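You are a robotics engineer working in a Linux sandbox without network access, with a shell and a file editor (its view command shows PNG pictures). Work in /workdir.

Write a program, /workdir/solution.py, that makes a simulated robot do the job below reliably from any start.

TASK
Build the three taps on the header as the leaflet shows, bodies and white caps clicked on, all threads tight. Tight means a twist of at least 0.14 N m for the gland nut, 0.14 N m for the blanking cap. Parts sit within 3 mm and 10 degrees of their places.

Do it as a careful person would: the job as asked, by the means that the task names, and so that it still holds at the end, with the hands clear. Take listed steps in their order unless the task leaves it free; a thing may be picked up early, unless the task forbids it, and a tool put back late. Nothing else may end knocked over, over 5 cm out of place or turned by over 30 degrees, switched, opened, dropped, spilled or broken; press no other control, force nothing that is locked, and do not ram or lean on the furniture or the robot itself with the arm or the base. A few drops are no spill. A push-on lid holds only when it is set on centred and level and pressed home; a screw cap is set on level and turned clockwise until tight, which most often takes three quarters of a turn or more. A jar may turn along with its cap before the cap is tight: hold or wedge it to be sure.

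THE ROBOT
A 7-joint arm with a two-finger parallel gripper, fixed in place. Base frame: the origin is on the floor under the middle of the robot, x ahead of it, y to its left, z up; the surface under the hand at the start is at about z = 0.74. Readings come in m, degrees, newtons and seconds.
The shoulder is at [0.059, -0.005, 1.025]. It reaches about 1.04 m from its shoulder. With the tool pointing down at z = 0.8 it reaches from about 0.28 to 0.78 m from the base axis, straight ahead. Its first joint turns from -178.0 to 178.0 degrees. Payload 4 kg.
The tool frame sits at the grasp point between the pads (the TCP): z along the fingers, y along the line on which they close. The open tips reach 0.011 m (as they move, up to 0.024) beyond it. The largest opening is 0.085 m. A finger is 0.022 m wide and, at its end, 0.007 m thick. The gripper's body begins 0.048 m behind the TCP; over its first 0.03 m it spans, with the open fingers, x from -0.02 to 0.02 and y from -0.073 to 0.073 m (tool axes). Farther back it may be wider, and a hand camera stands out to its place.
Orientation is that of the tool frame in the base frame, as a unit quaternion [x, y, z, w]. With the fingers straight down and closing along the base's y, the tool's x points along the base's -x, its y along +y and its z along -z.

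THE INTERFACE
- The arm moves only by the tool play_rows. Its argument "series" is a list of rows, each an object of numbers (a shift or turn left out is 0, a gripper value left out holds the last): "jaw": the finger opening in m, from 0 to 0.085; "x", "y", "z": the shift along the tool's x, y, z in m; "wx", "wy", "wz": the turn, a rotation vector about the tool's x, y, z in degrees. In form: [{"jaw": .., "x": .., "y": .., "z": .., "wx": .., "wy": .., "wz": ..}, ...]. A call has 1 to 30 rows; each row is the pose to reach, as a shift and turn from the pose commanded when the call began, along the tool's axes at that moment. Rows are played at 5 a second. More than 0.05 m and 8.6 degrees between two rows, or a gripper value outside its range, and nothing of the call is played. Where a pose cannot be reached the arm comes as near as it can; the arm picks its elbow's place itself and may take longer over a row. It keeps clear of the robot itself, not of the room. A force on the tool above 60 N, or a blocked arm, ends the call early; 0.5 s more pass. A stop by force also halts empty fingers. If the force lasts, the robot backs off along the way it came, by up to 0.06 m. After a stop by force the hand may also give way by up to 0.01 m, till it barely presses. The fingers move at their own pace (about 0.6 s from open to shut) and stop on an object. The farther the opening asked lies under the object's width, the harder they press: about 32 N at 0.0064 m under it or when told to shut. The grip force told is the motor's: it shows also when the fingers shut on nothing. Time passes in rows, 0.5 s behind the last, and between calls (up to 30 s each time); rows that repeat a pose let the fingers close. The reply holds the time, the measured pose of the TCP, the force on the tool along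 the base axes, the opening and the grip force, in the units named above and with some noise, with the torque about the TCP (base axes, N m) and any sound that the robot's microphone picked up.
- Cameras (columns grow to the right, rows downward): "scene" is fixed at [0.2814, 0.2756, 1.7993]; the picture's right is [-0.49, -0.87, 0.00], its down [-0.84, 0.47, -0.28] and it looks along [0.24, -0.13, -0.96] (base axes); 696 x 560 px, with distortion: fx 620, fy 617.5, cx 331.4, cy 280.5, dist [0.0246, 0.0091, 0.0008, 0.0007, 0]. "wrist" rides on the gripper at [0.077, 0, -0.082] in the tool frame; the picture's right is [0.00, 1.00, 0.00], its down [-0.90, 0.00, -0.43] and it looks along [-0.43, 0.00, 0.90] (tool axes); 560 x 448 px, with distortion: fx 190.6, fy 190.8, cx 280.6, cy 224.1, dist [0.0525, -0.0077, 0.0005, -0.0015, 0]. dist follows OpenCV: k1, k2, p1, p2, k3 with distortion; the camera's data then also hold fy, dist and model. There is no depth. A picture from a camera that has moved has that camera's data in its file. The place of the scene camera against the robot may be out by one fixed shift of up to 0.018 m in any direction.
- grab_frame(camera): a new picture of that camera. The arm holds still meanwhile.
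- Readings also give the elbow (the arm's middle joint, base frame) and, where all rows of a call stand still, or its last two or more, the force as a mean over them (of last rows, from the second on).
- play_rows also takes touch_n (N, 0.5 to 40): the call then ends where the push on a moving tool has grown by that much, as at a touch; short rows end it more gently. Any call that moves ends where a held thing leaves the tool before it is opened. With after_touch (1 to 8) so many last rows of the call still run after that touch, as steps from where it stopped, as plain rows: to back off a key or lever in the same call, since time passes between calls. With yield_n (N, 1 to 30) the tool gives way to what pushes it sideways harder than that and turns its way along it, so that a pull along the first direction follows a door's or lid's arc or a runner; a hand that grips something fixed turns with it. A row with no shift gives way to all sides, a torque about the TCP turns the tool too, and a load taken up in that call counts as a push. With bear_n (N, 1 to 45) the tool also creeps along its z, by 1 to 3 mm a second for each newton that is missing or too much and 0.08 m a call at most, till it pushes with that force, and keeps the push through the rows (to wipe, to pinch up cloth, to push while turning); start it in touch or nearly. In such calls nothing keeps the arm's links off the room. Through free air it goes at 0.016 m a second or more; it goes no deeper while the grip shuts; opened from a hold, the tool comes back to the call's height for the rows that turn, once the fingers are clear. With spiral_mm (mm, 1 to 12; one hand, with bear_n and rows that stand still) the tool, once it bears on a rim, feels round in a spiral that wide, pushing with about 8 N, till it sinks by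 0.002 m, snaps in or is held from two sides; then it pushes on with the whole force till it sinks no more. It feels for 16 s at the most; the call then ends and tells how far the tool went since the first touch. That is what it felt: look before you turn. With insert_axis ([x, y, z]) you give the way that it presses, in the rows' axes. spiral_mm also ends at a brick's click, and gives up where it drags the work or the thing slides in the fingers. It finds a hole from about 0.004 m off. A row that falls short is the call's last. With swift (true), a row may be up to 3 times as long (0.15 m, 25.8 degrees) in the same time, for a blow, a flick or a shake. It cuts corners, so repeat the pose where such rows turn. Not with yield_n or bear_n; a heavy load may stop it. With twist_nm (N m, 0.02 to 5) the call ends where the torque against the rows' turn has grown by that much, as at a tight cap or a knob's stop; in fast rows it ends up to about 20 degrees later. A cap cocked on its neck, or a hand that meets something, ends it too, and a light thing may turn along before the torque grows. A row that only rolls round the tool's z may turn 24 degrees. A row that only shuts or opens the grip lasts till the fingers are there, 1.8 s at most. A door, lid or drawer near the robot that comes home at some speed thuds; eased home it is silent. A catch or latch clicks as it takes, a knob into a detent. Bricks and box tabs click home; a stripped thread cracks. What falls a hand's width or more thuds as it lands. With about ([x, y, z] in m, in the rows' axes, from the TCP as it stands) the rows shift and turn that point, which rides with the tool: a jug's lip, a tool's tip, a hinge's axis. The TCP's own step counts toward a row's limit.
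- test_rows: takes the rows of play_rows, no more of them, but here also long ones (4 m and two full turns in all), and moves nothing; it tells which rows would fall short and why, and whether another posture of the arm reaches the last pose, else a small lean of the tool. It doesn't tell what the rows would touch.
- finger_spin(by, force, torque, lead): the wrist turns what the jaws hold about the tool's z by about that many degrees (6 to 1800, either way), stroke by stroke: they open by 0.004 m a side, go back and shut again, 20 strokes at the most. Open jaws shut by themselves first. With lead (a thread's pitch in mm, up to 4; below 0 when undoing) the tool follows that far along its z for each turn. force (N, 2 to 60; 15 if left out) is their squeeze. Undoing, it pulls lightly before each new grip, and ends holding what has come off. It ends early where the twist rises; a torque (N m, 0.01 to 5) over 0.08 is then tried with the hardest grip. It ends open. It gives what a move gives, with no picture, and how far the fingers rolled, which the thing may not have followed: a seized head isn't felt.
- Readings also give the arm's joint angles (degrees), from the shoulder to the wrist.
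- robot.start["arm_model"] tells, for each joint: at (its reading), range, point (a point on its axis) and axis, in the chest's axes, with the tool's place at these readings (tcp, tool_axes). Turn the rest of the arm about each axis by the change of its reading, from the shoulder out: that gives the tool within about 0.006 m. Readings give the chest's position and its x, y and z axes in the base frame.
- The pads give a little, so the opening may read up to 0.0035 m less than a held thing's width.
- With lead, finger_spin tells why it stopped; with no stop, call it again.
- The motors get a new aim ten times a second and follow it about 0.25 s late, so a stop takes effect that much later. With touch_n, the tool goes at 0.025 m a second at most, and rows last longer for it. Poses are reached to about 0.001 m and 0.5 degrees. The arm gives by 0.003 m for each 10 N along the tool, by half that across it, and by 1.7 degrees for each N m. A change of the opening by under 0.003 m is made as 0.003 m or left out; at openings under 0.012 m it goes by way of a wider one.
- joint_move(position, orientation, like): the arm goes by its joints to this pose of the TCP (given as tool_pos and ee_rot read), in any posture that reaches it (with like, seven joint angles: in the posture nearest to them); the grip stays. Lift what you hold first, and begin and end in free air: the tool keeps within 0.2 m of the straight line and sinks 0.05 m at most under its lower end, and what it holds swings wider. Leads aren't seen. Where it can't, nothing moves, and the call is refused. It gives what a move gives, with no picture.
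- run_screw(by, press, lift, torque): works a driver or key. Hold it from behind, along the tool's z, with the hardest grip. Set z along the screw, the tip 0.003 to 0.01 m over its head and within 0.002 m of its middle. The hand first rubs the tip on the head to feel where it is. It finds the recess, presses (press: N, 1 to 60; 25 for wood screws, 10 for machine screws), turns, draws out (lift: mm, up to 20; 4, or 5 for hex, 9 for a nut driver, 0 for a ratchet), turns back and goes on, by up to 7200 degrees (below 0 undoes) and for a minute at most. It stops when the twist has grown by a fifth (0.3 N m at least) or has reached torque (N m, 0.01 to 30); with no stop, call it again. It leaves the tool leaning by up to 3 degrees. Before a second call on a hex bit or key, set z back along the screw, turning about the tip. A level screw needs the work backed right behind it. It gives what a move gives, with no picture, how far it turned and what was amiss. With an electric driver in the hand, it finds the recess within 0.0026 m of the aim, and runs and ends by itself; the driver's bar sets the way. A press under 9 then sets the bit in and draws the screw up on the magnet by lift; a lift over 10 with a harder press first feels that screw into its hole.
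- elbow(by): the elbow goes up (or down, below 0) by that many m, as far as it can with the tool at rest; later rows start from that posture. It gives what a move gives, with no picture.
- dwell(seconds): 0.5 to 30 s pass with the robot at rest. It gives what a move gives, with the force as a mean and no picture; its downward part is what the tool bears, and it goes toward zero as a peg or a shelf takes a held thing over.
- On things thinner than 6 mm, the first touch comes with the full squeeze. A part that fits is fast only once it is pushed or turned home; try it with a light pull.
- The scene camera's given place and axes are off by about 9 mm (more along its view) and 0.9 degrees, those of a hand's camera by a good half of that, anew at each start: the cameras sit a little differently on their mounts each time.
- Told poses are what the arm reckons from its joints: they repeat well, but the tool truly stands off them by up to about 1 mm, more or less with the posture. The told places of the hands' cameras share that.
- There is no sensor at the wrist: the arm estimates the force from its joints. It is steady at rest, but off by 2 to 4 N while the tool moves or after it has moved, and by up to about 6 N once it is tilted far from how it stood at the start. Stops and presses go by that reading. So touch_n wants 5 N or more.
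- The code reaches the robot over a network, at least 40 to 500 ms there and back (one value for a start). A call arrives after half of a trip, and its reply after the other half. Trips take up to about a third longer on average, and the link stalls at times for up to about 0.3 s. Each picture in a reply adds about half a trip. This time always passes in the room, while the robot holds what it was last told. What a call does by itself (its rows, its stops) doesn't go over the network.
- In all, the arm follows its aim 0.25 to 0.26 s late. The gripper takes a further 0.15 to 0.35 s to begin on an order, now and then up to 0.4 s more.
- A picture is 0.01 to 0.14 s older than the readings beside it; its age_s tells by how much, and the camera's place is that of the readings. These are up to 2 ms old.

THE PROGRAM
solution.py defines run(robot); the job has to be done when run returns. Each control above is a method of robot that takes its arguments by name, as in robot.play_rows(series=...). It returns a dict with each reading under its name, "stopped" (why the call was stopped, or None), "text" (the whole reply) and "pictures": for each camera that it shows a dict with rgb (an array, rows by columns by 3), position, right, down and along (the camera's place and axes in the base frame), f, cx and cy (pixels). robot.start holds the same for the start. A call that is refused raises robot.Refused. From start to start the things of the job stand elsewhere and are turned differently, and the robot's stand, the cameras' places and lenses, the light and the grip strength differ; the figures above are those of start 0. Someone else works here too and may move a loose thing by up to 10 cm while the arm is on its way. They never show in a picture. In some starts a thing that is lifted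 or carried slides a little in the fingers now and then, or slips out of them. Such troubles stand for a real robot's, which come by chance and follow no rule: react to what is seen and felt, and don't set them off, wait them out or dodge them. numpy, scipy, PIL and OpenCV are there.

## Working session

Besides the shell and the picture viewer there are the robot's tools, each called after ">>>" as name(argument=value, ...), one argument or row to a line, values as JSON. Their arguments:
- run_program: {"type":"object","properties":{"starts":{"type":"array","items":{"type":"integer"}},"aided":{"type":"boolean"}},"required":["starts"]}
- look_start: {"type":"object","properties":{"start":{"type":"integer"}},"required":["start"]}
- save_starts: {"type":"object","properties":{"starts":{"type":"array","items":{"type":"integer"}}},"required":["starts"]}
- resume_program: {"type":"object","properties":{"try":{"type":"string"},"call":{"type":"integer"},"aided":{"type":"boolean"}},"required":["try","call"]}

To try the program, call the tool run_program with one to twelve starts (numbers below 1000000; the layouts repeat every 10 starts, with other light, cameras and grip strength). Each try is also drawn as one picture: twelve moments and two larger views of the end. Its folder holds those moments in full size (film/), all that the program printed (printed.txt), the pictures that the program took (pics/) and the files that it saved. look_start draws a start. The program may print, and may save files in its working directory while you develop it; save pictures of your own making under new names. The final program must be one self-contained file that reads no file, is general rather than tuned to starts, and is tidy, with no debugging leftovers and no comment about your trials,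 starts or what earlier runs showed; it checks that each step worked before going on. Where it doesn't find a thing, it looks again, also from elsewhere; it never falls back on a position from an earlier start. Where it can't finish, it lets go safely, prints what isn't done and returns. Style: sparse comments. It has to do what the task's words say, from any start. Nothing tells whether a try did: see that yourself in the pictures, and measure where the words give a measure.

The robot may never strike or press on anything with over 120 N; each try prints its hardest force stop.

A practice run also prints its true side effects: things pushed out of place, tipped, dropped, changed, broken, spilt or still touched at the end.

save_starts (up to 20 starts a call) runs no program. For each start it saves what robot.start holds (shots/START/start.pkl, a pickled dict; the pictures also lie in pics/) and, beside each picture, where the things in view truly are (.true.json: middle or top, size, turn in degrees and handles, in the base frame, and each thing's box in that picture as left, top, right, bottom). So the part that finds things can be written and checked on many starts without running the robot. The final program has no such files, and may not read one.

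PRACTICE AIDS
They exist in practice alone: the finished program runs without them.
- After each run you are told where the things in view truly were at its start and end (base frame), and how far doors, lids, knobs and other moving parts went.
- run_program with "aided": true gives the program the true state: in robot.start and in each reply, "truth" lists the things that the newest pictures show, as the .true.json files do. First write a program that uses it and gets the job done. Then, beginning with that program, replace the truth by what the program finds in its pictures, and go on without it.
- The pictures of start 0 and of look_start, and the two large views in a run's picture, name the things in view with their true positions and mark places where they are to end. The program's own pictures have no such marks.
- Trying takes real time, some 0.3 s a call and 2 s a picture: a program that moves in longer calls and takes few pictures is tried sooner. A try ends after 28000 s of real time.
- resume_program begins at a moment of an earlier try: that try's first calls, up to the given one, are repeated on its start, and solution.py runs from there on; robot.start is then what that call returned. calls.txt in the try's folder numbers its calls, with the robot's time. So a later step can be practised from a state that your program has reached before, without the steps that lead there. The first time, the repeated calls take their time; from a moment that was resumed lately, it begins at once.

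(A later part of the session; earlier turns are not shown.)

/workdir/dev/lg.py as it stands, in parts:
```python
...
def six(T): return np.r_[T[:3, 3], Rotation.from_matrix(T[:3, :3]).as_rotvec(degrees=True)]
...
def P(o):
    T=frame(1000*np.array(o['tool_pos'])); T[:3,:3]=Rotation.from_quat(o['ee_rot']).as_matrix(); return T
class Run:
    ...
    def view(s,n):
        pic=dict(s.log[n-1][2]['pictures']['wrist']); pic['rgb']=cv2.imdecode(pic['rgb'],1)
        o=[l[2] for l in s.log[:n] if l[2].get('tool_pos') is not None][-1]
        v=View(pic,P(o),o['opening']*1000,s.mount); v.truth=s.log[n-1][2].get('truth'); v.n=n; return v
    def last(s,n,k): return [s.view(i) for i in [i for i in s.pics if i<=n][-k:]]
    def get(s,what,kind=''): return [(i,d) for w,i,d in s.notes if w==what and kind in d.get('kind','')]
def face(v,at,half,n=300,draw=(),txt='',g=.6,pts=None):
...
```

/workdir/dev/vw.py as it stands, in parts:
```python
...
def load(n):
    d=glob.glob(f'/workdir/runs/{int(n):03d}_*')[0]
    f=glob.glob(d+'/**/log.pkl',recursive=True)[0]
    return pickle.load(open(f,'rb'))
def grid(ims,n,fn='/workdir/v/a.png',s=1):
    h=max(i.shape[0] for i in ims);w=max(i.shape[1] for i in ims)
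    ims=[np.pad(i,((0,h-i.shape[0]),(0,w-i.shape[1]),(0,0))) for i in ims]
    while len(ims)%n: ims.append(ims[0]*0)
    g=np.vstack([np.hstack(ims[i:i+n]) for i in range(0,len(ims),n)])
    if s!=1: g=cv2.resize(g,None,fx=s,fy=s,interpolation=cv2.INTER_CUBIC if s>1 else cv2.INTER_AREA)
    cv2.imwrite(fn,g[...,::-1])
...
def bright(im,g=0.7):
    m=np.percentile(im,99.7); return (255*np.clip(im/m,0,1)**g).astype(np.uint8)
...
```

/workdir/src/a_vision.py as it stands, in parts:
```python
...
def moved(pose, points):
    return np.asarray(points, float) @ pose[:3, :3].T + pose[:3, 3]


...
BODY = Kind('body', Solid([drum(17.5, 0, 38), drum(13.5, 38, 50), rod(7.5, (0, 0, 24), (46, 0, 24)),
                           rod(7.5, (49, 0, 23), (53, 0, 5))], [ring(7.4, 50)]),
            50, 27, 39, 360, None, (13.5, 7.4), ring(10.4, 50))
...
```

```bash
cd /workdir/dev && cat > /tmp/a.py <<'E'
from lg import *
r=Run(14,31)
ims=[]
for i,d in r.get('inspect','body'):
    v=r.view(i); ims.append(bright(v.rgb,.6))
r=Run(14,36)
for i,d in r.get('inspect','cap')+r.get('inspect','handle')[-1:]+r.get('inspect','nut')[-1:]:
    v=r.view(i); ims.append(bright(v.rgb,.6))
grid(ims,3)
r=Run(14,30)
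for n,k,o in r.log:
    if n=='play_rows': print(np.array(o['tool_pos'])*1000, np.array(o['joint angles']), len(k['series']), [l for l in o['text'].splitlines() if 'short' in l or 'reach' in l])
print(r.log[0][2]['joint angles'])
E
PYTHONPATH=. python /tmp/a.py; grep -v '^$' ../runs/014_start36/printed.txt | cut -c1-200 | grep -E 'step|inspect|click|tighten|heard|header|touch' | sed -n 14,200p
```

```text
  inspect #109 0.46 gap 1.3 turn -0.6 
    # 111 ['heard: snap']
  click t=202 #111 p=[553.1  27.9 867.9] psi=-5 F=[-3.6  2.2 21.5] Mz=0.08 op=0.0 gf=15.7 heard: snap short=0.30
  inspect #114 0.47 gap 0.3 turn -0.9 
  step =========== body on the COLD outlet t=205 #114
  touch t=235 #129 p=[628.   21.6 857.7] psi=-43 F=[1.  0.2 1.2] Mz=0.03 op=26.9 gf=20.1  short=-0.43 off [0.1 0.1]
  inspect #133 0.45 gap 1.2 turn -1.9 TRUE[627.   0. 820.] y-3.0 t0
    # 135 ['heard: snap']
  click t=246 #135 p=[627.8  21.5 867.6] psi=-5 F=[-3.4  1.9 18.3] Mz=0.13 op=0.0 gf=15.9 heard: snap short=-0.00
  inspect #138 0.45 gap 0.8 turn -2.4 TRUE[627.   0. 819.] y-3.0 t0
  step =========== body on the RINSE outlet t=250 #138
  touch t=277 #152 p=[703.8  15.1 857.7] psi=-5 F=[0.1 0.2 1. ] Mz=0.03 op=26.9 gf=20.4  short=-0.56 off [ 0.2 -0. ]
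  inspect #156 0.51 gap 1.0 turn -41.8 TRUE[702.  -7. 820.] y-5.0 t0
  inspect #163 0.53 gap 1.2 turn 38.4 TRUE[717.  -2. 820.] y37.0 t0
  inspect #170 0.51 gap 1.9 turn -1.0 TRUE[703.  -7. 820.] y-1.0 t0
  click t=310 #172 p=[704.8  15.1 868.7] psi=-5 F=[-3.2  1.8 15.9] Mz=0.09 op=0.0 gf=15.8  short=1.10
    # 175 ['heard: snap']
  click t=317 #175 p=[703.3  15.9 867.9] psi=-5 F=[-7.3  1.4 21.6] Mz=0.07 op=0.0 gf=15.5 heard: snap short=0.30
  inspect #178 0.51 gap 0.3 turn -0.5 TRUE[703.  -7. 819.] y-1.0 t0
  header #182 [627.5  22.1 809.6   0.   -0.   -4.5] d [-0.3  0.7  0.2] 0.48
  step =========== spindle on the HOT outlet t=326 #182
  touch t=353 #196 p=[551.7  27.9 872.1] psi=-4 F=[-1.3  1.7  1.9] Mz=0.18 op=5.6 gf=23.7  short=-0.41 off [ 0.2 -0.3]
  inspect #200 0.38 gap -1.0 turn -0.0 TRUE[553.  27. 843.] y-95.0 t0
  step =========== spindle on the COLD outlet t=358 #200
  touch t=385 #214 p=[627.   21.9 872.8] psi=-4 F=[ 1.  -0.4  1.7] Mz=0.23 op=5.6 gf=24.7  short=0.29 off [ 0.4 -0.3]
  inspect #218 0.34 gap -0.3 turn -0.0 TRUE[628.  21. 843.] y-94.0 t0
  step =========== spindle on the RINSE outlet t=390 #218
  touch t=419 #232 p=[703.1  15.3 872.8] psi=-4 F=[0.6 1.1 1.3] Mz=0.08 op=5.6 gf=24.1  short=0.47 off [ 0.1 -0.9]
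  inspect #236 0.37 gap -1.2 turn -0.0 TRUE[704.  15. 843.] y-4.0 t0
  header #240 [627.7  21.6 809.6   0.   -0.   -4.7] d [ 0.1 -0.5 -0.1] 0.45
  step =========== gland nut on the HOT outlet t=429 #240
  touch t=457 #254 p=[552.   27.5 865.7] psi=-5 F=[0.8 1.5 2. ] Mz=0.08 op=36.1 gf=22.2  short=0.80 off [ 0.3 -0.3]
  inspect #258 0.68 gap 5.7 turn 0.0 
  tighten t=533 #271 p=[551.8  27.6 859.3] psi=-4 F=[0.8 1.3 0.1] Mz=0.33 op=35.6 gf=15.5 
  tighten t=534 #272 p=[551.7  27.6 859.2] psi=-7 F=[-0.1 -0.7  0.3] Mz=0.44 op=36.1 gf=17.4 
  inspect #276 0.63 gap -0.3 turn 0.0 
  step =========== gland nut on the COLD outlet t=539 #276
  touch t=567 #290 p=[628.1  21.3 864.3] psi=0 F=[0.9 1.1 0.7] Mz=-0.03 op=35.3 gf=20.1  short=-0.24 off [-0.6 -0.2]
  inspect #294 0.59 gap 5.9 turn 0.0 TRUE[628.  21. 847.] y-18.0 t0
  tighten t=612 #303 p=[627.9  21.8 862.9] psi=95 F=[ 0.7 -0.2  0. ] Mz=-0.01 op=36.7 gf=25.5 
  tighten t=613 #304 p=[627.9  21.8 862.9] psi=92 F=[-0.3  0.4  0.2] Mz=0.14 op=36.7 gf=25.5 
  tighten t=615 #305 p=[627.9  21.8 862.9] psi=89 F=[-1.   2.1  0. ] Mz=0.07 op=36.7 gf=25.3 
  tighten t=616 #306 p=[627.9  21.8 862.9] psi=86 F=[-0.4  1.7  0.5] Mz=0.0 op=36.7 gf=25.5 
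  tighten t=618 #307 p=[628.   21.8 862.8] psi=83 F=[-0.1  0.9 -0.6] Mz=0.2 op=36.7 gf=25.2 
  tighten t=657 #314 p=[628.1  21.6 859.1] psi=40 F=[1.  1.8 1. ] Mz=0.22 op=35.3 gf=14.5 
  tighten t=659 #315 p=[628.1  21.6 859.1] psi=37 F=[0.6 1.9 0.5] Mz=0.3 op=35.3 gf=14.5 
  tighten t=660 #316 p=[628.3  21.7 859.1] psi=34 F=[0.9 1.8 0.5] Mz=0.41 op=35.3 gf=15.1 
  inspect #320 0.53 gap -0.7 turn 0.0 TRUE[628.  21. 841.] y-19.0 t0
  step =========== gland nut on the RINSE outlet t=666 #320
  touch t=696 #334 p=[703.   15.1 865.4] psi=-10 F=[0.1 1.2 1.4] Mz=0.08 op=36.7 gf=25.5  short=0.55 off [-0.  -0.4]
  inspect #338 0.60 gap 6.3 turn 0.0 TRUE[704.  14. 847.] y-82.0 t0
  tighten t=772 #351 p=[703.8  15.4 861.7] psi=100 F=[0.9 0.2 0. ] Mz=0.03 op=36.7 gf=25.5 
  tighten t=773 #352 p=[703.8  15.4 861.7] psi=97 F=[1.2 0.3 0.3] Mz=-0.01 op=36.7 gf=25.0 
  tighten t=775 #353 p=[703.8  15.4 861.7] psi=94 F=[0.1 0.3 0.4] Mz=0.02 op=36.7 gf=24.9 
  tighten t=776 #354 p=[703.8  15.4 861.7] psi=91 F=[ 1.1  1.  -0.3] Mz=-0.03 op=36.7 gf=25.7 
  tighten t=778 #355 p=[703.8  15.4 861.7] psi=89 F=[0.9 1.1 0.1] Mz=-0.02 op=36.7 gf=25.4 
  tighten t=786 #358 p=[703.4  15.  858.2] psi=26 F=[-2.   0.5  1.4] Mz=0.33 op=36.7 gf=26.0 
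  tighten t=788 #359 p=[704.2  15.3 858.1] psi=23 F=[1.5 0.2 0.1] Mz=0.23 op=36.7 gf=25.1 
  tighten t=790 #360 p=[703.9  15.2 858.1] psi=20 F=[1.6 1.1 0.1] Mz=0.18 op=36.7 gf=24.7 
  tighten t=791 #361 p=[703.7  15.1 858.1] psi=17 F=[1.1 1.  0.5] Mz=0.13 op=36.4 gf=24.7 
  tighten t=793 #362 p=[704.   15.2 858.1] psi=14 F=[ 0.2  1.3 -1.9] Mz=0.08 op=36.1 gf=23.3 
  tighten t=800 #365 p=[704.1  14.3 858. ] psi=113 F=[0.  0.5 0.5] Mz=0.36 op=35.6 gf=16.2 
  tighten t=802 #366 p=[703.9  14.5 858. ] psi=110 F=[-0.7 -0.5 -0.2] Mz=0.37 op=36.1 gf=17.1 
  inspect #370 0.53 gap -0.2 turn 0.0 TRUE[704.  14. 841.] y-82.0 t0
  header #374 [628.   21.7 809.6   0.   -0.   -4.7] d [ 0.3  0.1 -0.1] 0.47
  step =========== red handle on the HOT outlet t=815 #374
  touch t=842 #388 p=[552.   28.3 876.3] psi=-4 F=[-0.7  0.5  1.4] Mz=0.05 op=17.6 gf=18.8  short=0.41 off [-0.2  0.2]
  inspect #392 0.56 gap 0.3 turn -0.1 TRUE[552.  28. 856.] y175.0 t0
  step =========== blue handle on the COLD outlet t=847 #392
  touch t=876 #406 p=[625.5  22.  878.2] psi=-5 F=[0.5 0.1 2.1] Mz=0.3 op=17.1 gf=25.4  short=0.85 off [0.1 0. ]
  inspect #410 0.53 gap 0.2 turn 0.2 TRUE[628.  21. 856.] y175.0 t0
  step =========== orange handle on the RINSE outlet t=880 #410
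  touch t=908 #424 p=[704.8  14.6 875.7] psi=-4 F=[-0.3  1.3  2.5] Mz=-0.04 op=17.1 gf=19.1  short=0.01 off [ 0.5 -0.8]
  inspect #428 0.55 gap 1.2 turn 0.0 TRUE[704.  14. 856.] y-4.0 t0
  header #432 [628.   21.5 809.6   0.   -0.   -4.8] d [ 0.  -0.2 -0.1] 0.49
  step =========== white cap on the HOT outlet t=919 #432
  touch t=946 #446 p=[549.9  28.2 893. ] psi=0 F=[-0.1  0.2  1.7] Mz=0.22 op=16.8 gf=20.0  short=-0.44 off [-0.2  0.2]
  inspect #450 0.00 gap 2.0 turn 0.0 Traceback (most recent call last):
  File "/tmp/a.py", line 1, in <module>
    from lg import *
  File "/workdir/dev/lg.py", line 2, in <module>
    from c_job import *
  File "/workdir/src/c_job.py", line 1, in <module>
    from b_arm import *  # DEV
    ^^^^^^^^^^^^^^^^^^^
  File "/workdir/src/b_arm.py", line 1, in <module>
    from a_vision import *  # DEV
    ^^^^^^^^^^^^^^^^^^^^^^
  File "/workdir/src/a_vision.py", line 5, in <module>
    import cv2
ModuleNotFoundError: No module named 'cv2'
```

View /workdir/v/a.png

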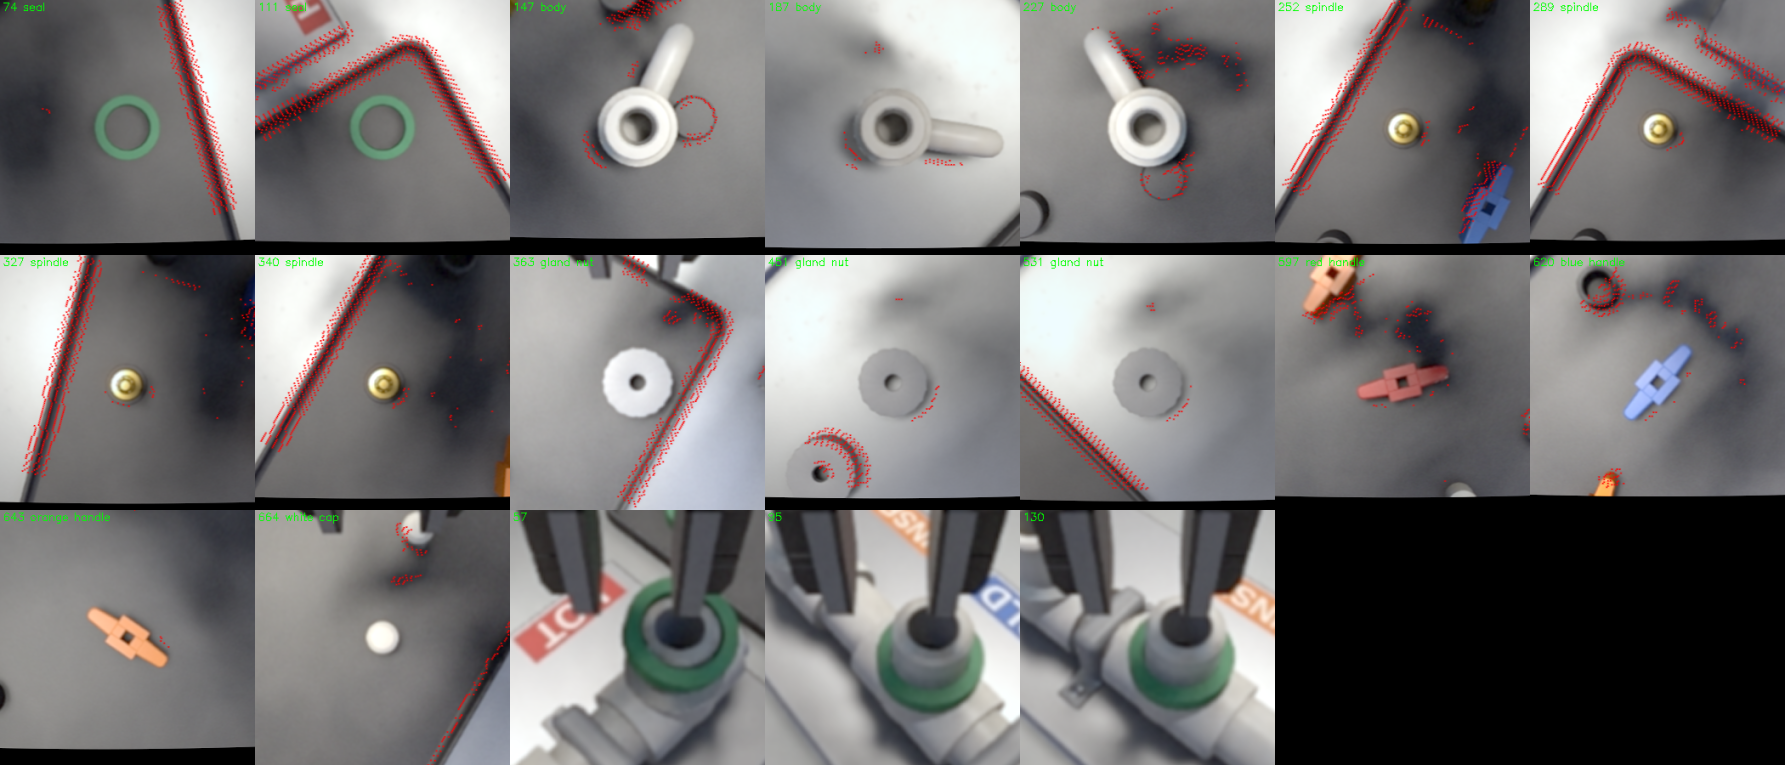

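```bash
cd /workdir/dev && cp /tmp/a.py a.py && python a.py
```

```text
[ 595.3 -429.4  964.8] [117.9 -59.5 118.5  45.7  44.5  82.5  23.1] 27 []
[ 594.5 -258.   965.1] [119.  -46.9 118.2  75.9  40.6  68.4   1.2] 7 []
[594.3 -86.1 964.8] [131.7 -39.2 118.6  88.9  39.6  62.  -19.5] 7 []
[595.2  86.4 964.9] [154.3 -37.4 123.   88.7  40.3  62.4 -39.2] 7 []
[595.6 258.  965.1] [175.4 -48.7 114.3  75.7  54.2  76.  -60.4] 7 []
[595.9 276.4 964.8] [175.3 -60.2  94.7  73.6  71.2  89.7 -68.3] 7 ['out of reach, approached as far as the arm can: row 1 (row 1: joint 1 at its end (1 is at the shoulder); short by 0.016 m and 0.0 degrees)']
[595.9 276.2 965.8] [175.4 -60.1  94.7  73.4  71.1  89.8 -68.3] 2 []
[596.8 274.4 981.5] [175.2 -59.   94.1  72.2  70.3  90.7 -67.7] 10 ['out of reach, approached as far as the arm can: row 3 (row 3: joint 1 at its end (1 is at the shoulder); short by 0.007 m and 1.0 degrees)']
[124.7, -51.4, 74.5, 93.9, 49.8, 99.4, 132.5]
```

View /workdir/v/a.png

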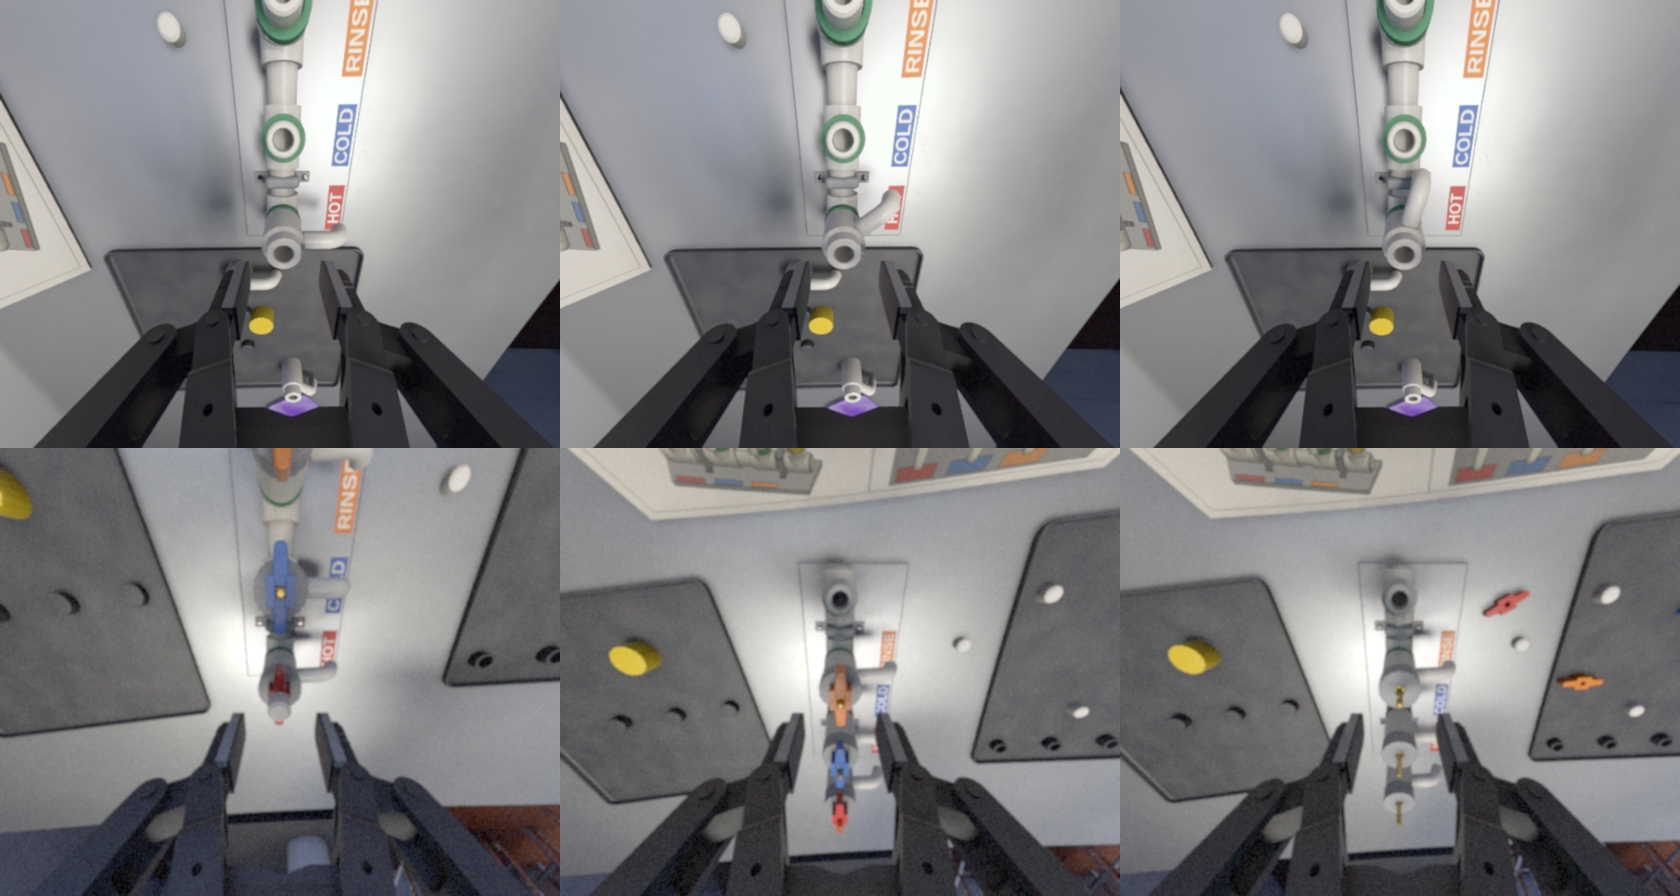

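```bash
cd /workdir/dev && cat > a.py <<'E'
from lg import *
for s in range(20):
    d=pickle.load(open(f'/workdir/shots/{s}/start.pkl','rb'))
    print(s,np.array(d['tool_pos'])*1000,np.array(d['joint angles']),np.array(d['elbow'])*1000,np.array(d['chest position'])*1000)
for j in d['arm_model']['joints'] if 'joints' in d['arm_model'] else d['arm_model'].items(): print(j)
for n,s in [(14,30),(14,31),(14,32),(14,33),(14,35),(14,36),(13,24)]+[(12,s) for s in range(20,30)]:
    r=Run(n,s)
    J=np.array([o['joint angles'] for n,k,o in r.log if o.get('joint angles')]);E=np.array([o['elbow'] for n,k,o in r.log if o.get('joint angles')])
    print(s,'first',J[0],'\n   min',J.min(0),'max',J.max(0),'elbow z',E[:,2].min().round(2))
r=Run(14,33)
for i,(n,k,o) in enumerate(r.log):
    l=[l for l in o['text'].splitlines() if 'short' in l or 'reach' in l]
    if l: print(i+1,np.array(o['tool_pos'])*1000, np.array(o['joint angles']),l)
E
python a.py
```

```text
0 [ 487.9 -239.1 1012.2] [  -7.1   28.6   36.4   79.5  -16.9   77.3 -136.2] [ 261.9  -31.9 1392. ] [   0.     0.  1024.8]
1 [ 487.8  -48.7 1074.7] [  17.5   17.7   34.    82.6   -9.8   82.8 -163.5] [ 186.9   33.1 1425.2] [   0.    -0.  1024.6]
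2 [ 355.2 -291.9 1032. ] [ -43.1   15.6    2.3   90.7   -0.6   73.7 -134.5] [ 139.   -81.  1429.9] [   0.3   -0.1 1024.9]
3 [ 488.1  240.6 1045.5] [ 14.5  27.5 -24.6  73.2  11.2  81.6 141.7] [ 247.   42. 1399.] [  -0.1   -0.  1024.7]
4 [ 433.8 -149.7 1097. ] [  -1.3   12.6   26.9   83.8   -5.7   85.  -152. ] [ 155.1   -7.9 1435. ] [   0.     0.  1024.7]
5 [ 429.1  166.  1033.9] [ -3.4  17.8 -36.8  91.4  11.   74.5 145. ] [ 184.9  -14.1 1427.1] [  -0.   -0. 1025.]
6 [ 334.7 -319.1 1048.1] [ -49.1   15.9    0.4   87.4   -0.1   76.7 -130.5] [ 130.9  -90.  1430. ] [  -0.     0.3 1024.5]
7 [ 383.5  169.6 1061.8] [ -6.7  11.5 -41.5  93.8   7.7  77.6 144.1] [ 138.  -16. 1438.] [   0.2   -0.  1024.9]
8 [ 351.8  295.8 1020.6] [ 42.8  16.3  -3.2  92.    1.   71.8 134. ] [ 150.    75.9 1428.9] [  -0.1   -0.  1024.7]
9 [ 457.4   44.9 1050.6] [-37.1  23.9 -63.4  89.4  21.6  80.1 152. ] [ 187.2 -107.1 1412. ] [  -0.1    0.2 1024.9]
10 [ 528.4 -128.   998.3] [  11.1   29.9   43.2   82.5  -20.6   75.6 -146.5] [ 271.    34.  1387.1] [  -0.    -0.1 1025. ]
11 [ 468.5   70.3 1033.4] [-31.9  27.4 -63.5  89.2  24.8  78.9 146.2] [ 214.9 -106.9 1400.9] [  -0.    -0.2 1024.9]
12 [ 517.7    2.  1023.2] [-35.9  33.9 -62.   82.5  29.9  81.2 153.6] [ 241.1 -142.2 1377. ] [  -0.    -0.2 1024.8]
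13 [ 454.   -72.7 1060.1] [   9.2   13.1   25.4   89.9   -5.7   78.3 -163.2] [ 158.    10.  1434.1] [  -0.1   -0.  1024.8]
14 [ 484.4 -246.6  991.7] [ -12.    28.5   29.3   81.8  -14.1   73.3 -137.6] [ 258.  -49. 1393.] [  -0.1   -0.  1024.7]
15 [ 360.9 -285.8 1012.1] [ -41.1   16.3    3.4   93.6   -1.    70.  -135.2] [ 146.   -82.  1428.7] [   0.    -0.  1024.9]
16 [ 378.3 -295.2  996.1] [ -37.7   19.6    7.4   92.1   -2.6   68.5 -134.4] [ 168.8  -91.1 1421.1] [  -0.1    0.2 1024.8]
17 [ 339.   298.5 1013.1] [ 41.1  15.9  -7.3  94.2   2.   70.  131.2] [ 150.2   70.9 1430. ] [  -0.1    0.  1024.9]
18 [ 459.9   -3.2 1069.2] [127.5 -45.9  77.   89.6  45.2  99.6 133.7] [ 250.  -230.  1322.2] [   0.     0.  1024.8]
19 [ 473.6   77.1 1048.7] [-29.7  27.  -62.2  85.9  24.   81.5 146.5] [ 217.1  -99.9 1402.2] [   0.1    0.1 1024.8]
('at', [-29.72, 27.04, -62.22, 85.94, 24.0, 81.48, 146.53])
('range', [[-175.0, 175.0], [-126.0, 126.0], [-175.0, 175.0], [2.0, 145.0], [-175.0, 175.0], [-117.0, 117.0], [-175.0, 175.0]])
('point', [[0.06, 0.0, -0.1284], [0.0573, -0.0047, 0.0], [0.1372, -0.0576, 0.1874], [0.2174, -0.0999, 0.3773], [0.3865, 0.0188, 0.349], [0.4738, 0.0767, 0.3333], [0.4736, 0.0768, 0.1658]])
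('axis', [[0.0, 0.0, 1.0], [0.4957, 0.8685, 0.0], [-0.3948, 0.2253, -0.8907], [-0.4534, 0.7954, 0.4022], [-0.8251, -0.5452, 0.1483], [-0.5514, 0.8343, -0.0001], [0.0001, 0.0002, 1.0]])
('slides', [False, False, False, False, False, False, False])
('tcp', [0.4736, 0.0768, 0.0238])
('tool_axes', [[-1.0, 0.0002, 0.0001], [0.0002, 1.0, -0.0002], [-0.0001, -0.0002, -1.0]])
30 first [124.7 -51.4  74.5  93.9  49.8  99.4 132.5] 
   min [117.9 -60.2  74.5  45.7  39.6  62.  -68.3] max [175.4 -37.4 123.   93.9  71.2  99.4 132.5] elbow z 1.24
31 first [-31.6  25.1 -64.4  90.6  22.9  78.9 144.9] 
   min [ -45.5   23.   -64.4   32.3  -42.3   -3.7 -129.1] max [ 72.4  72.1  52.  130.5  22.9 104.3 144.9] elbow z 1.15
32 first [-10.5  20.1 -42.5  94.3  14.1  71.2 145. ] 
   min [ -41.4   20.1  -42.5   44.   -44.    -5.1 -111.8] max [ 56.5  61.4  48.6 133.1  17.3 101.2 145. ] elbow z 1.22
33 first [ -6.   29.3 -41.9  66.4  19.1  90.8 148.2] 
   min [ -41.9    1.1  -41.9   15.   -44.7    1.3 -107.6] max [ 46.7  73.8  50.1 125.2  19.1 113.7 148.2] elbow z 1.14
35 first [ -9.4  18.2 -46.3  93.4  13.6  74.3 140.7] 
   min [ -42.1   18.2  -46.3   42.2  -47.5   -3.4 -103.9] max [ 53.1  64.4  53.9 130.8  13.6 105.1 140.7] elbow z 1.2
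36 first [ -17.1   24.3   27.3   74.8  -10.9   83.5 -136.3] 
   min [ -57.3   24.3  -90.8   14.9  -24.5    3.9 -149.5] max [ 41.   82.4  27.3 118.1  79.3 111.1 111.6] elbow z 1.09
24 first [ 22.5  27.4 -15.8  77.    7.3  76.7 141.7] 
   min [-37.4  22.2 -15.8  29.4 -56.3  -6.7 -94.3] max [ 63.3  72.2  68.4 132.6  12.1 106.1 141.7] elbow z 1.15Traceback (most recent call last):
  File "/workdir/dev/a.py", line 7, in <module>
    r=Run(n,s)
  File "/workdir/dev/lg.py", line 12, in __init__
    s.log,s.notes=pickle.load(open(glob.glob(s.dir+'/**/log.pkl',recursive=True)[0],'rb'))
    ^^^^^^^^^^^^^
ValueError: too many values to unpack (expected 2)
```

```bash
cd /workdir/dev && cat > a.py <<'E'
from lg import *
for s in (31,32,33,35,36):
  r=Run(14,s)
  for i,(n,k,o) in enumerate(r.log):
    l=[l for l in o['text'].splitlines() if 'short' in l or 'reach' in l]
    if l: print(s,i+1,np.array(o['tool_pos'])*1000, np.array(o['joint angles']),l)
r=Run(14,33)
for i,(n,k,o) in enumerate(r.log):
    if 100<i<130 and n=='play_rows': print(i+1,len(k['series']),six(P(o)), np.array(o['joint angles']))
E
python a.py; grep -v '^$' ../runs/014_start33/printed.txt | cut -c1-200 | sed -n '/body on the HOT/,$p'
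```

```text
102 7 [ 595.6 -429.6  965.  -178.9    0.2  -18.7] [-39.4  50.5   8.8  44.1 -15.5  77.5  46.8]
104 17 [470.8  92.4 835.  166.1  69.1   0.2] [ 12.3  31.1  -0.5 108.8   0.6  39.9  32.1]
106 6 [ 537.2  149.1  824.5 -162.9  -76.1    0.2] [16.9 39.9 -0.2 92.9  0.  47.3 32.9]
107 9 [ 536.9  148.6  783.4 -162.9  -76.1    0.2] [16.9 43.9 -0.3 94.6  0.1 41.7 32.8]
108 3 [ 537.1  148.7  783.7 -162.9  -76.1    0.2] [16.9 43.8 -0.3 94.6  0.1 41.7 32.8]
110 3 [537.2 148.8 778.8 162.9  76.1   0.4] [17.3 44.2  0.  95.   0.3 40.6 32.4]
111 3 [537.4 148.9 770.9 162.9  76.1   0.4] [17.3 45.   0.  95.2  0.4 39.6 32.4]
112 2 [537.1 149.2 770.9 163.   76.1   0. ] [17.1 45.1 -0.2 95.   0.3 39.8 32.5]
113 7 [537.6 149.1 790.9 163.   76.1   0. ] [17.  43.1 -0.3 94.4  0.4 42.4 32.5]
114 14 [ 679.2 -103.2  851.   178.5  -23.     0.2] [ -3.2  53.2  14.9  59.5 -12.8  68.7   2.3]
116 4 [ 679.3 -103.4  841.   178.5  -23.     0. ] [ -3.2  53.8  14.8  60.1 -12.9  67.5   2.4]
117 5 [ 679.1 -104.2  833.5  178.5  -23.     0. ] [ -3.3  54.3  14.6  60.5 -12.9  66.6   2.5]
118 2 [ 679.2 -104.2  833.5  178.5  -23.     0. ] [ -3.3  54.3  14.6  60.5 -12.9  66.6   2.5]
119 5 [ 679.  -104.   852.6  178.5  -23.     0.2] [ -3.3  53.1  14.8  59.3 -12.6  69.    2.2]
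120 3 [ 683.   -91.6  841.6 -177.1   31.3   -0. ] [ -1.7  54.1  15.8  59.4 -13.8  68.1  -3.6]
122 8 [480.5 -58.2 910.9 178.2 -23.6  -0.2] [  3.4  24.5  15.7 102.8  -7.7  53.9   0.4]
124 6 [ 621.6 -109.8  909.4  178.2  -23.6   -0.4] [ -3.5  42.3  14.8  70.4 -10.4  68.8   3.2]
126 11 [ 548.6  152.1  835.9 -178.4  -23.     0.4] [21.2 40.1  6.7 89.9 -5.7 50.6  2.3]
128 7 [629.4 179.8 828.2 179.  -17.8   0.4] [ 24.2  50.5  13.5  69.9 -11.7  60.8 -21. ]
129 2 [628.7 180.2 823.  179.1 -18.2  -0.4] [ 24.   51.   13.4  69.9 -12.   60.6 -21.1]
130 3 [628.7 180.1 823.3 179.1 -18.2  -0.2] [ 24.   50.9  13.4  69.9 -12.   60.6 -21.1]
  step =========== body on the HOT outlet t=239 #125
  sight #127 0.61[628.9 179.7 741.2] 0.61[628.9 179.6 741.4] 0.08[642.8 157.8 742.5]
  plan cost 0.1 psi -12 lean 0 w 27 crowd 0.0
  pick #131 0.42 [ 628.8  179.4  742.7    0.     0.  -101.2] TRUE[625. 160. 769.] y-11.0 t0
  gripped t=254 #134 p=[629.3 179.6 805.5] psi=-11 F=[-0.1 -0.8  2. ] Mz=-0.07 op=26.8 gf=33.5 
  hover #137 psi -20 dH [0.1 0.3 0.1] 0.60 dG [ 2.5 -0.1 -0.1  0.   0.1 -2.7] 0.17 mid [541.4 -40.7 847.3] TRUE[532. -56. 840.] y-21.0 t7
body on the HOT outlet: the arm fell short of its aim
  trouble t=264 #140 p=[534.3 -39.9 866. ] psi=-17 F=[ 1.7  0.9 -0. ] Mz=-0.07 op=26.8 gf=33.5 
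  set down t=274 #144 p=[ 443.1 -169.8  808.2] psi=-27 F=[ 0.1  0.3 -1.8] Mz=-0.22 op=26.8 gf=33.6  room=80.00
  sight #148 0.51[ 445.8 -169.5  736.8] 0.51[ 445.8 -169.5  737. ] 0.05[ 475.5 -144.6  740.4]
  plan cost 0.0 psi -28 lean 0 w 27 crowd 0.0
  pick #152 0.42 [ 445.7 -169.5  738.1    0.     0.  -117. ] TRUE[ 437. -188.  765.] y-28.0 t0
  gripped t=290 #155 p=[ 445.7 -169.7  801.7] psi=-27 F=[-0.4 -0.4  1. ] Mz=-0.05 op=26.8 gf=33.5 
  hover #158 psi -20 dH [-0.3 -0.1  0. ] 0.64 dG [ 0.3 -0.  -0.1 -0.   0.2 -4.7] 0.42 mid [538.9 -39.9 847.5] TRUE[532. -59. 849.] y-21.0 t1
  touch t=300 #160 p=[539.1 -39.5 857.2] psi=-15 F=[0.5 0.3 2.3] Mz=-0.11 op=26.8 gf=33.7  short=-0.13 off [0.2 0.2]
  inspect #164 0.48 gap 1.1 turn -37.6 TRUE[534. -59. 820.] y-16.0 t0
  inspect #171 0.50 gap 0.7 turn -43.6 TRUE[548. -59. 820.] y22.0 t0
  inspect #178 0.53 gap 0.8 turn -39.5 TRUE[559. -48. 820.] y67.0 t0
  click t=334 #180 p=[539.4 -39.9 867.3] psi=-20 F=[-1.3  0.   1.1] Mz=-0.15 op=0.0 gf=34.3  short=0.41
  click t=341 #183 p=[539.9 -40.  867.2] psi=-20 F=[-6.8  1.1 28.7] Mz=-0.09 op=0.0 gf=33.4  short=0.31
Stopped: it does not click
```

```bash
cd /workdir/dev && cat > a.py <<'E'
from lg import *
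r=Run(14,33)
for i in (135,136,138,139,140,180,183):
    n,k,o=r.log[i-1]; print(i,len(k['series']),k['series'][-1],{a:b for a,b in k.items() if a!='series'},' | '.join(l for l in o['text'].splitlines() if not l.startswith(('chest','elbow','joint'))))
ims=[]
for i,d in r.get('hover','body'):
    v=r.view(i); ims.append(face(v,moved(d['before'],(0,0,25)),60,440,[(BODY.solid,d['before']),(BODY.solid,d['pose'])]))
    ims.append(face(v,moved(d['before'],(0,0,25)),60,440))
for i,d in r.get('pick','body'):
    for v in r.last(i,2): ims.append(face(v,moved(d['pose'],(0,0,25)),60,440,[(BODY.solid,d['pose'])]))
grid(ims,4)
E
python a.py; grep -v '^$' ../runs/014_start33/printed.txt | cut -c1-200 | sed -n '1,/body on the HOT/p'
```

```text
135 7 {'x': -0.0, 'y': -0.0, 'z': -0.02, 'wx': 0.0, 'wy': 0.0, 'wz': 0.0} {} clock: 256.5 | tool_pos: [0.6294, 0.1795, 0.8256] | ee_rot: [0.995, -0.097, -0.001, 0.0] | contact_force: [-0.2, -0.2, -1.5] | mean force: [-0.25, -0.15, -1.39] | moment: [-0.02, 0.06, -0.33] | opening: 0.0272 | grasp_force: 33.8
136 12 {'x': -0.045464, 'y': 0.232463, 'z': -0.059983, 'wx': 0.006926, 'wy': 0.040225, 'wz': 8.693407} {} clock: 259.7 | tool_pos: [0.539, -0.0397, 0.8853] | ee_rot: [0.985, -0.174, 0.001, 0.0] | contact_force: [0.2, -1.3, -0.9] | mean force: [0.0, -1.53, -1.01] | moment: [0.17, -0.18, -0.15] | opening: 0.0272 | grasp_force: 34.0
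138 4 {'x': -0.002449, 'y': 1.7e-05, 'z': 0.010717, 'wx': -0.020425, 'wy': 0.088851, 'wz': -2.755079} {} clock: 261.8 | tool_pos: [0.5378, -0.0389, 0.8797] | ee_rot: [0.989, -0.15, 0.004, 0.0] | contact_force: [0.5, -0.6, 9.2] | mean force: [0.46, -0.65, 9.29] | moment: [0.02, -0.19, -0.15] | opening: 0.0272 | grasp_force: 34.2
139 3 {'x': -0.000812, 'y': 0.000312, 'z': 0.004862, 'wx': -0.085626, 'wy': -0.324659, 'wz': -0.071628} {} clock: 263.2 | tool_pos: [0.5389, -0.0366, 0.8778] | ee_rot: [0.989, -0.148, 0.002, -0.003] | contact_force: [1.0, 3.2, 14.3] | mean force: [1.0, 2.76, 14.13] | moment: [0.01, -0.11, -0.16] | opening: 0.0272 | grasp_force: 33.9
140 3 {'x': -0.001163, 'y': 0.002844, 'z': 0.002947, 'wx': -0.39159, 'wy': -0.046883, 'wz': 0.154659} {} clock: 264.5 | tool_pos: [0.5343, -0.0399, 0.866] | ee_rot: [0.989, -0.151, -0.003, 0.001] | contact_force: [1.6, 1.0, -0.2] | mean force: [1.68, 0.88, -0.02] | moment: [0.2, -0.09, -0.07] | opening: 0.0268 | grasp_force: 33.5
180 13 {'x': 6.7e-05, 'y': -1e-05, 'z': 0.018673, 'wx': 0.01384, 'wy': 0.078991, 'wz': -0.055907} {'touch_n': 24} clock: 334.2 | tool_pos: [0.5394, -0.0399, 0.8673] | ee_rot: [0.985, -0.171, 0.001, 0.0] | contact_force: [-1.3, 0.0, 1.1] | moment: [-0.02, -0.12, -0.15] | opening: 0.0 | grasp_force: 34.3 | stopped in row 13: the force on the tool changed by as much as was asked; the commanded pose now lies on the row's line, as far along as the tool got
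183 15 {'x': 2.2e-05, 'y': 0.000201, 'z': 0.022463, 'wx': -0.046439, 'wy': -0.032592, 'wz': 0.062611} {'touch_n': 34} clock: 341.1 | tool_pos: [0.5399, -0.04, 0.8672] | ee_rot: [0.985, -0.172, 0.002, -0.002] | contact_force: [-6.8, 1.1, 28.7] | moment: [-0.2, 0.22, -0.09] | opening: 0.0 | grasp_force: 33.4
  calibrated header [610.8 -65.7 808.9  -0.    0.  -19.8] mount [-5.63, -4.95, -10.24, 0.22, 0.23, 0.43] sup 0.69 spread [0.25, 0.2, 0.31]
  stock bod0.64(629,180) bod0.62(725,249) bod0.54(646,74) sea0.75(521,77) sea0.75(524,238) sea0.75(523,157) bla0.75(601,265) red0.55(690,-238) blu0.54(739,-443) ora0.51(635,-481) spi0.39(520,-330) spi
  step =========== seal on the HOT outlet t=56 #33
  sight #35 0.84[520.4  76.8 743.2] 0.84[520.4  76.8 743.1]
  plan cost 0.2 psi -70 lean -0 w 11 crowd 0.9
  pick #39 0.71 [520.5  76.9 743.4  -0.   -0.   -0. ] TRUE[520.  78. 748.] y-91.0 t0
  gripped t=92 #42 p=[508.5  72.9 770.9] psi=-70 F=[ 0.4 -0.9 -1. ] Mz=-0.08 op=9.2 gf=28.4 
  hover #45 psi -15 dH [-0.1 -0.1 -0. ] 0.65 dG [-1.   0.3  0.1  0.  -0.1  0. ] 0.62 mid [538.2 -39.2 826.3] TRUE[539. -39. 828.] y-34.0 t1
  touch t=101 #47 p=[536.9 -52.4 834.5] psi=-15 F=[-0.3 -0.4 -0.3] Mz=0.01 op=8.8 gf=28.3  short=1.41 off [-0.2  0.1]
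  inspect #51 0.47 gap 14.9 turn -0.0 TRUE[540. -39. 807.] y-25.0 t19
  click t=109 #53 p=[538.7 -41.  834.1] psi=-20 F=[ 0.2 -1.1  0.3] Mz=-0.08 op=27.2 gf=0.7  short=17.41
  inspect #56 0.53 gap 14.6 turn -0.0 TRUE[540. -39. 805.] y-21.0 t17
  step =========== seal on the COLD outlet t=113 #56
  sight #58 0.85[524.2 237.  742.7] 0.85[524.2 237.  742.6]
  plan cost 0.0 psi 10 lean -0 w 11 crowd 0.0
  pick #62 0.63 [524.2 236.9 743.2   0.    0.   -0. ] TRUE[524. 238. 748.] y-91.0 t0
  gripped t=127 #65 p=[526.7 224.9 771.1] psi=10 F=[ 0.3 -0.8  0.7] Mz=-0.15 op=10.4 gf=33.5 
  hover #68 psi -25 dH [-0.  -0.  -0.1] 0.61 dG [-1.1  0.3  0.1  0.  -0.1  0. ] 0.50 mid [609.1 -65.3 827.1] TRUE[610. -65. 830.] y-125.0 t4
  touch t=137 #70 p=[606.4 -77.6 834.9] psi=-25 F=[ 0.  -0.5  1.3] Mz=-0.15 op=10.4 gf=33.1  short=1.80 off [-0.2  0.1]
  inspect #74 0.46 gap 16.6 turn 0.0 TRUE[612. -65. 806.] y-126.0 t19
  click t=146 #76 p=[610.1 -66.3 833.8] psi=-20 F=[-1.1 -0.7  0.7] Mz=-0.03 op=27.6 gf=0.2  short=17.11
  inspect #79 0.48 gap 14.2 turn -0.0 TRUE[611. -65. 805.] y-127.0 t16
  step =========== seal on the RINSE outlet t=149 #79
  sight #81 0.86[522.4 156.9 742.9] 0.86[522.4 156.9 742.8]
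  plan cost 0.0 psi -0 lean -0 w 11 crowd 0.0
  pick #85 0.62 [522.4 156.9 743.1  -0.    0.   -0. ] TRUE[522. 158. 748.] y-91.0 t0
  gripped t=164 #88 p=[522.4 144.3 771.2] psi=0 F=[ 0.1 -0.3  0.5] Mz=0.04 op=9.2 gf=28.7 
    # 89 STOP stopped in row 7: the held thing left the tool; the commanded pose is now the measured one
seal on the RINSE outlet: stopped in row 7: the held thing left the tool; the commanded pose is now the measured one
  trouble t=166 #89 p=[522.9 144.9 790.8] psi=0 F=[-0.  -0.7 -1.5] Mz=-0.25 op=1.6 gf=0.0 
  stock bod0.66(629,180) bod0.62(725,249) bod0.55(646,74) sea0.75(528,157) bla0.75(601,265) red0.53(690,-238) blu0.55(740,-442) ora0.50(636,-480) spi0.29(521,-330) spi0.19(524,-405) spi0.12(524,-481) 
  sight #105 0.82[528.  157.1 742.8] 0.82[528.  157.1 742.7]
  plan cost 0.0 psi 50 lean -0 w 11 crowd 0.0
  pick #109 0.68 [528.  157.  742.9  -0.    0.   -0. ] TRUE[528. 158. 748.] y-89.0 t0
  gripped t=220 #112 p=[537.1 149.2 770.9] psi=50 F=[ 0.1 -0.8 -0.1] Mz=-0.16 op=10.4 gf=33.2 
  hover #115 psi -15 dH [ 0.6  0.7 -0.4] 0.60 dG [-0.3  0.3  0.1  0.  -0.   0. ] 0.66 mid [682.2 -90.9 826.8] TRUE[682. -90. 828.] y-137.0 t1
  touch t=229 #117 p=[ 679.1 -104.2  833.5] psi=-15 F=[ 0.4 -0.5  0.2] Mz=-0.07 op=9.2 gf=28.1  short=0.36 off [-0.3 -0.3]
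  inspect #121 0.44 gap 0.2 turn -0.0 TRUE[682. -91. 790.] y-147.0 t0
  header #125 [610.9 -65.7 808.9   0.   -0.  -19.9] d [ 0.   0.1 -0. ] 0.62
  step =========== body on the HOT outlet t=239 #125
```

View /workdir/v/a.png

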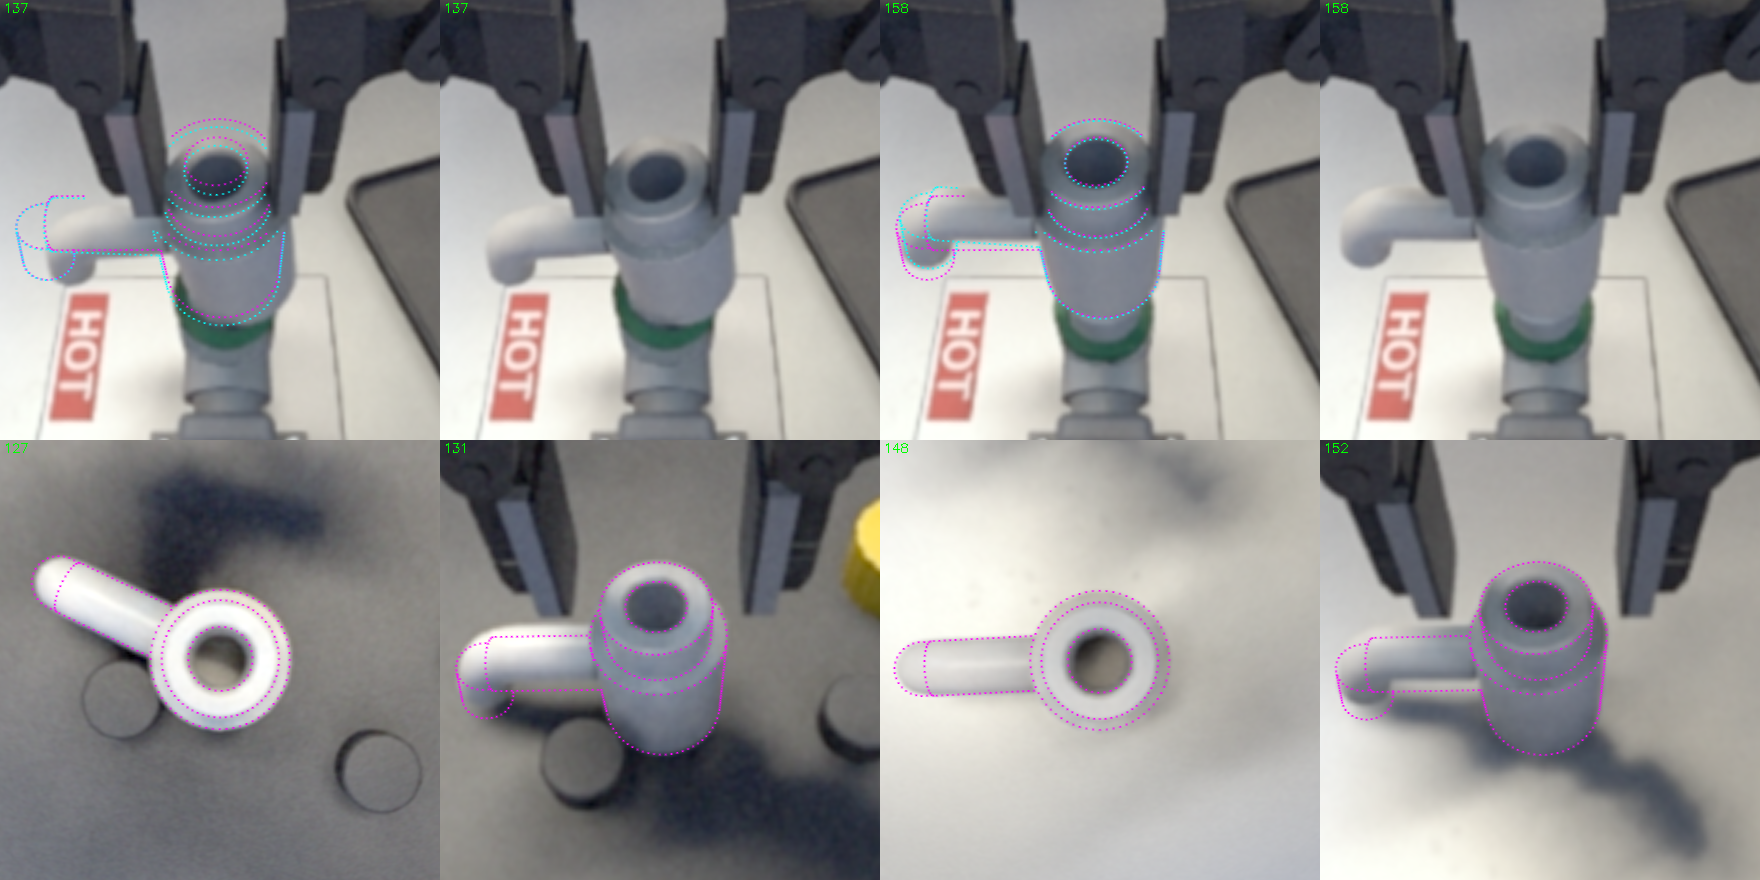

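```bash
cd /workdir/dev && cat > a.py <<'E'
import json,glob,collections
S=collections.defaultdict(dict)
for s in range(20):
    for f in glob.glob(f'/workdir/shots/{s}/**/*scene*.true.json',recursive=True):
        d=json.load(open(f))
        for t in (d if isinstance(d,list) else d.get('things',d)):
            S[t['name']].setdefault(tuple(t['size']),[]).append(s)
for k,v in S.items(): print(k,v)
E
python a.py | cut -c1-420
```

```text
tap header {(0.29, 0.12, 0.07): [0, 1, 2, 3, 4, 5, 6, 7, 8, 9, 10, 11, 12, 13, 14, 15, 16, 17, 18, 19]}
outlet seal {(0.034, 0.036, 0.008): [0, 0, 0, 1, 1, 1, 2, 2, 2, 3, 3, 3, 4, 4, 4, 5, 5, 5, 6, 6, 6, 7, 7, 7, 8, 8, 8, 9, 9, 9, 10, 10, 10, 11, 11, 11, 12, 12, 12, 13, 13, 13, 14, 14, 14, 15, 15, 15, 16, 16, 16, 17, 17, 17, 18, 18, 18, 19, 19, 19]}
tap spindle {(0.014, 0.014, 0.057): [0, 0, 0, 1, 1, 1, 2, 2, 2, 3, 3, 3, 4, 4, 4, 5, 5, 5, 6, 6, 6, 7, 7, 7, 8, 8, 8, 9, 9, 9, 10, 10, 10, 11, 11, 11, 12, 12, 12, 13, 13, 13, 14, 14, 14, 15, 15, 15, 16, 16, 16, 17, 17, 17, 18, 18, 18, 19, 19, 19]}
red wing handle {(0.05, 0.017, 0.014): [0, 1, 2, 3, 4, 5, 6, 7, 8, 9, 10, 11, 12, 13, 14, 15, 16, 17, 18, 19]}
blue wing handle {(0.05, 0.017, 0.014): [0, 1, 2, 3, 4, 5, 6, 7, 8, 9, 10, 11, 12, 13, 14, 15, 16, 17, 18, 19]}
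orange wing handle {(0.05, 0.017, 0.014): [0, 1, 2, 3, 4, 5, 6, 7, 8, 9, 10, 11, 12, 13, 14, 15, 16, 17, 18, 19]}
tap body {(0.035, 0.077, 0.05): [0, 0, 1, 1, 2, 2, 3, 3, 4, 4, 5, 5, 6, 6, 7, 7, 8, 8, 9, 9, 10, 10, 11, 11, 12, 12, 13, 13, 14, 14, 15, 15, 16, 16, 17, 17, 18, 18, 19, 19]}
gland nut {(0.035, 0.037, 0.016): [0, 0, 1, 1, 2, 2, 3, 3, 4, 4, 5, 5, 6, 6, 7, 7, 8, 8, 9, 9, 10, 10, 11, 11, 12, 12, 13, 13, 14, 14, 15, 15, 16, 16, 17, 17, 18, 18, 19, 19]}
handle cap {(0.017, 0.017, 0.014): [0, 0, 1, 1, 2, 2, 3, 3, 4, 4, 5, 5, 6, 6, 7, 7, 8, 8, 9, 9, 10, 10, 11, 11, 12, 12, 13, 13, 14, 14, 15, 15, 16, 16, 17, 17, 18, 18, 19, 19]}
```

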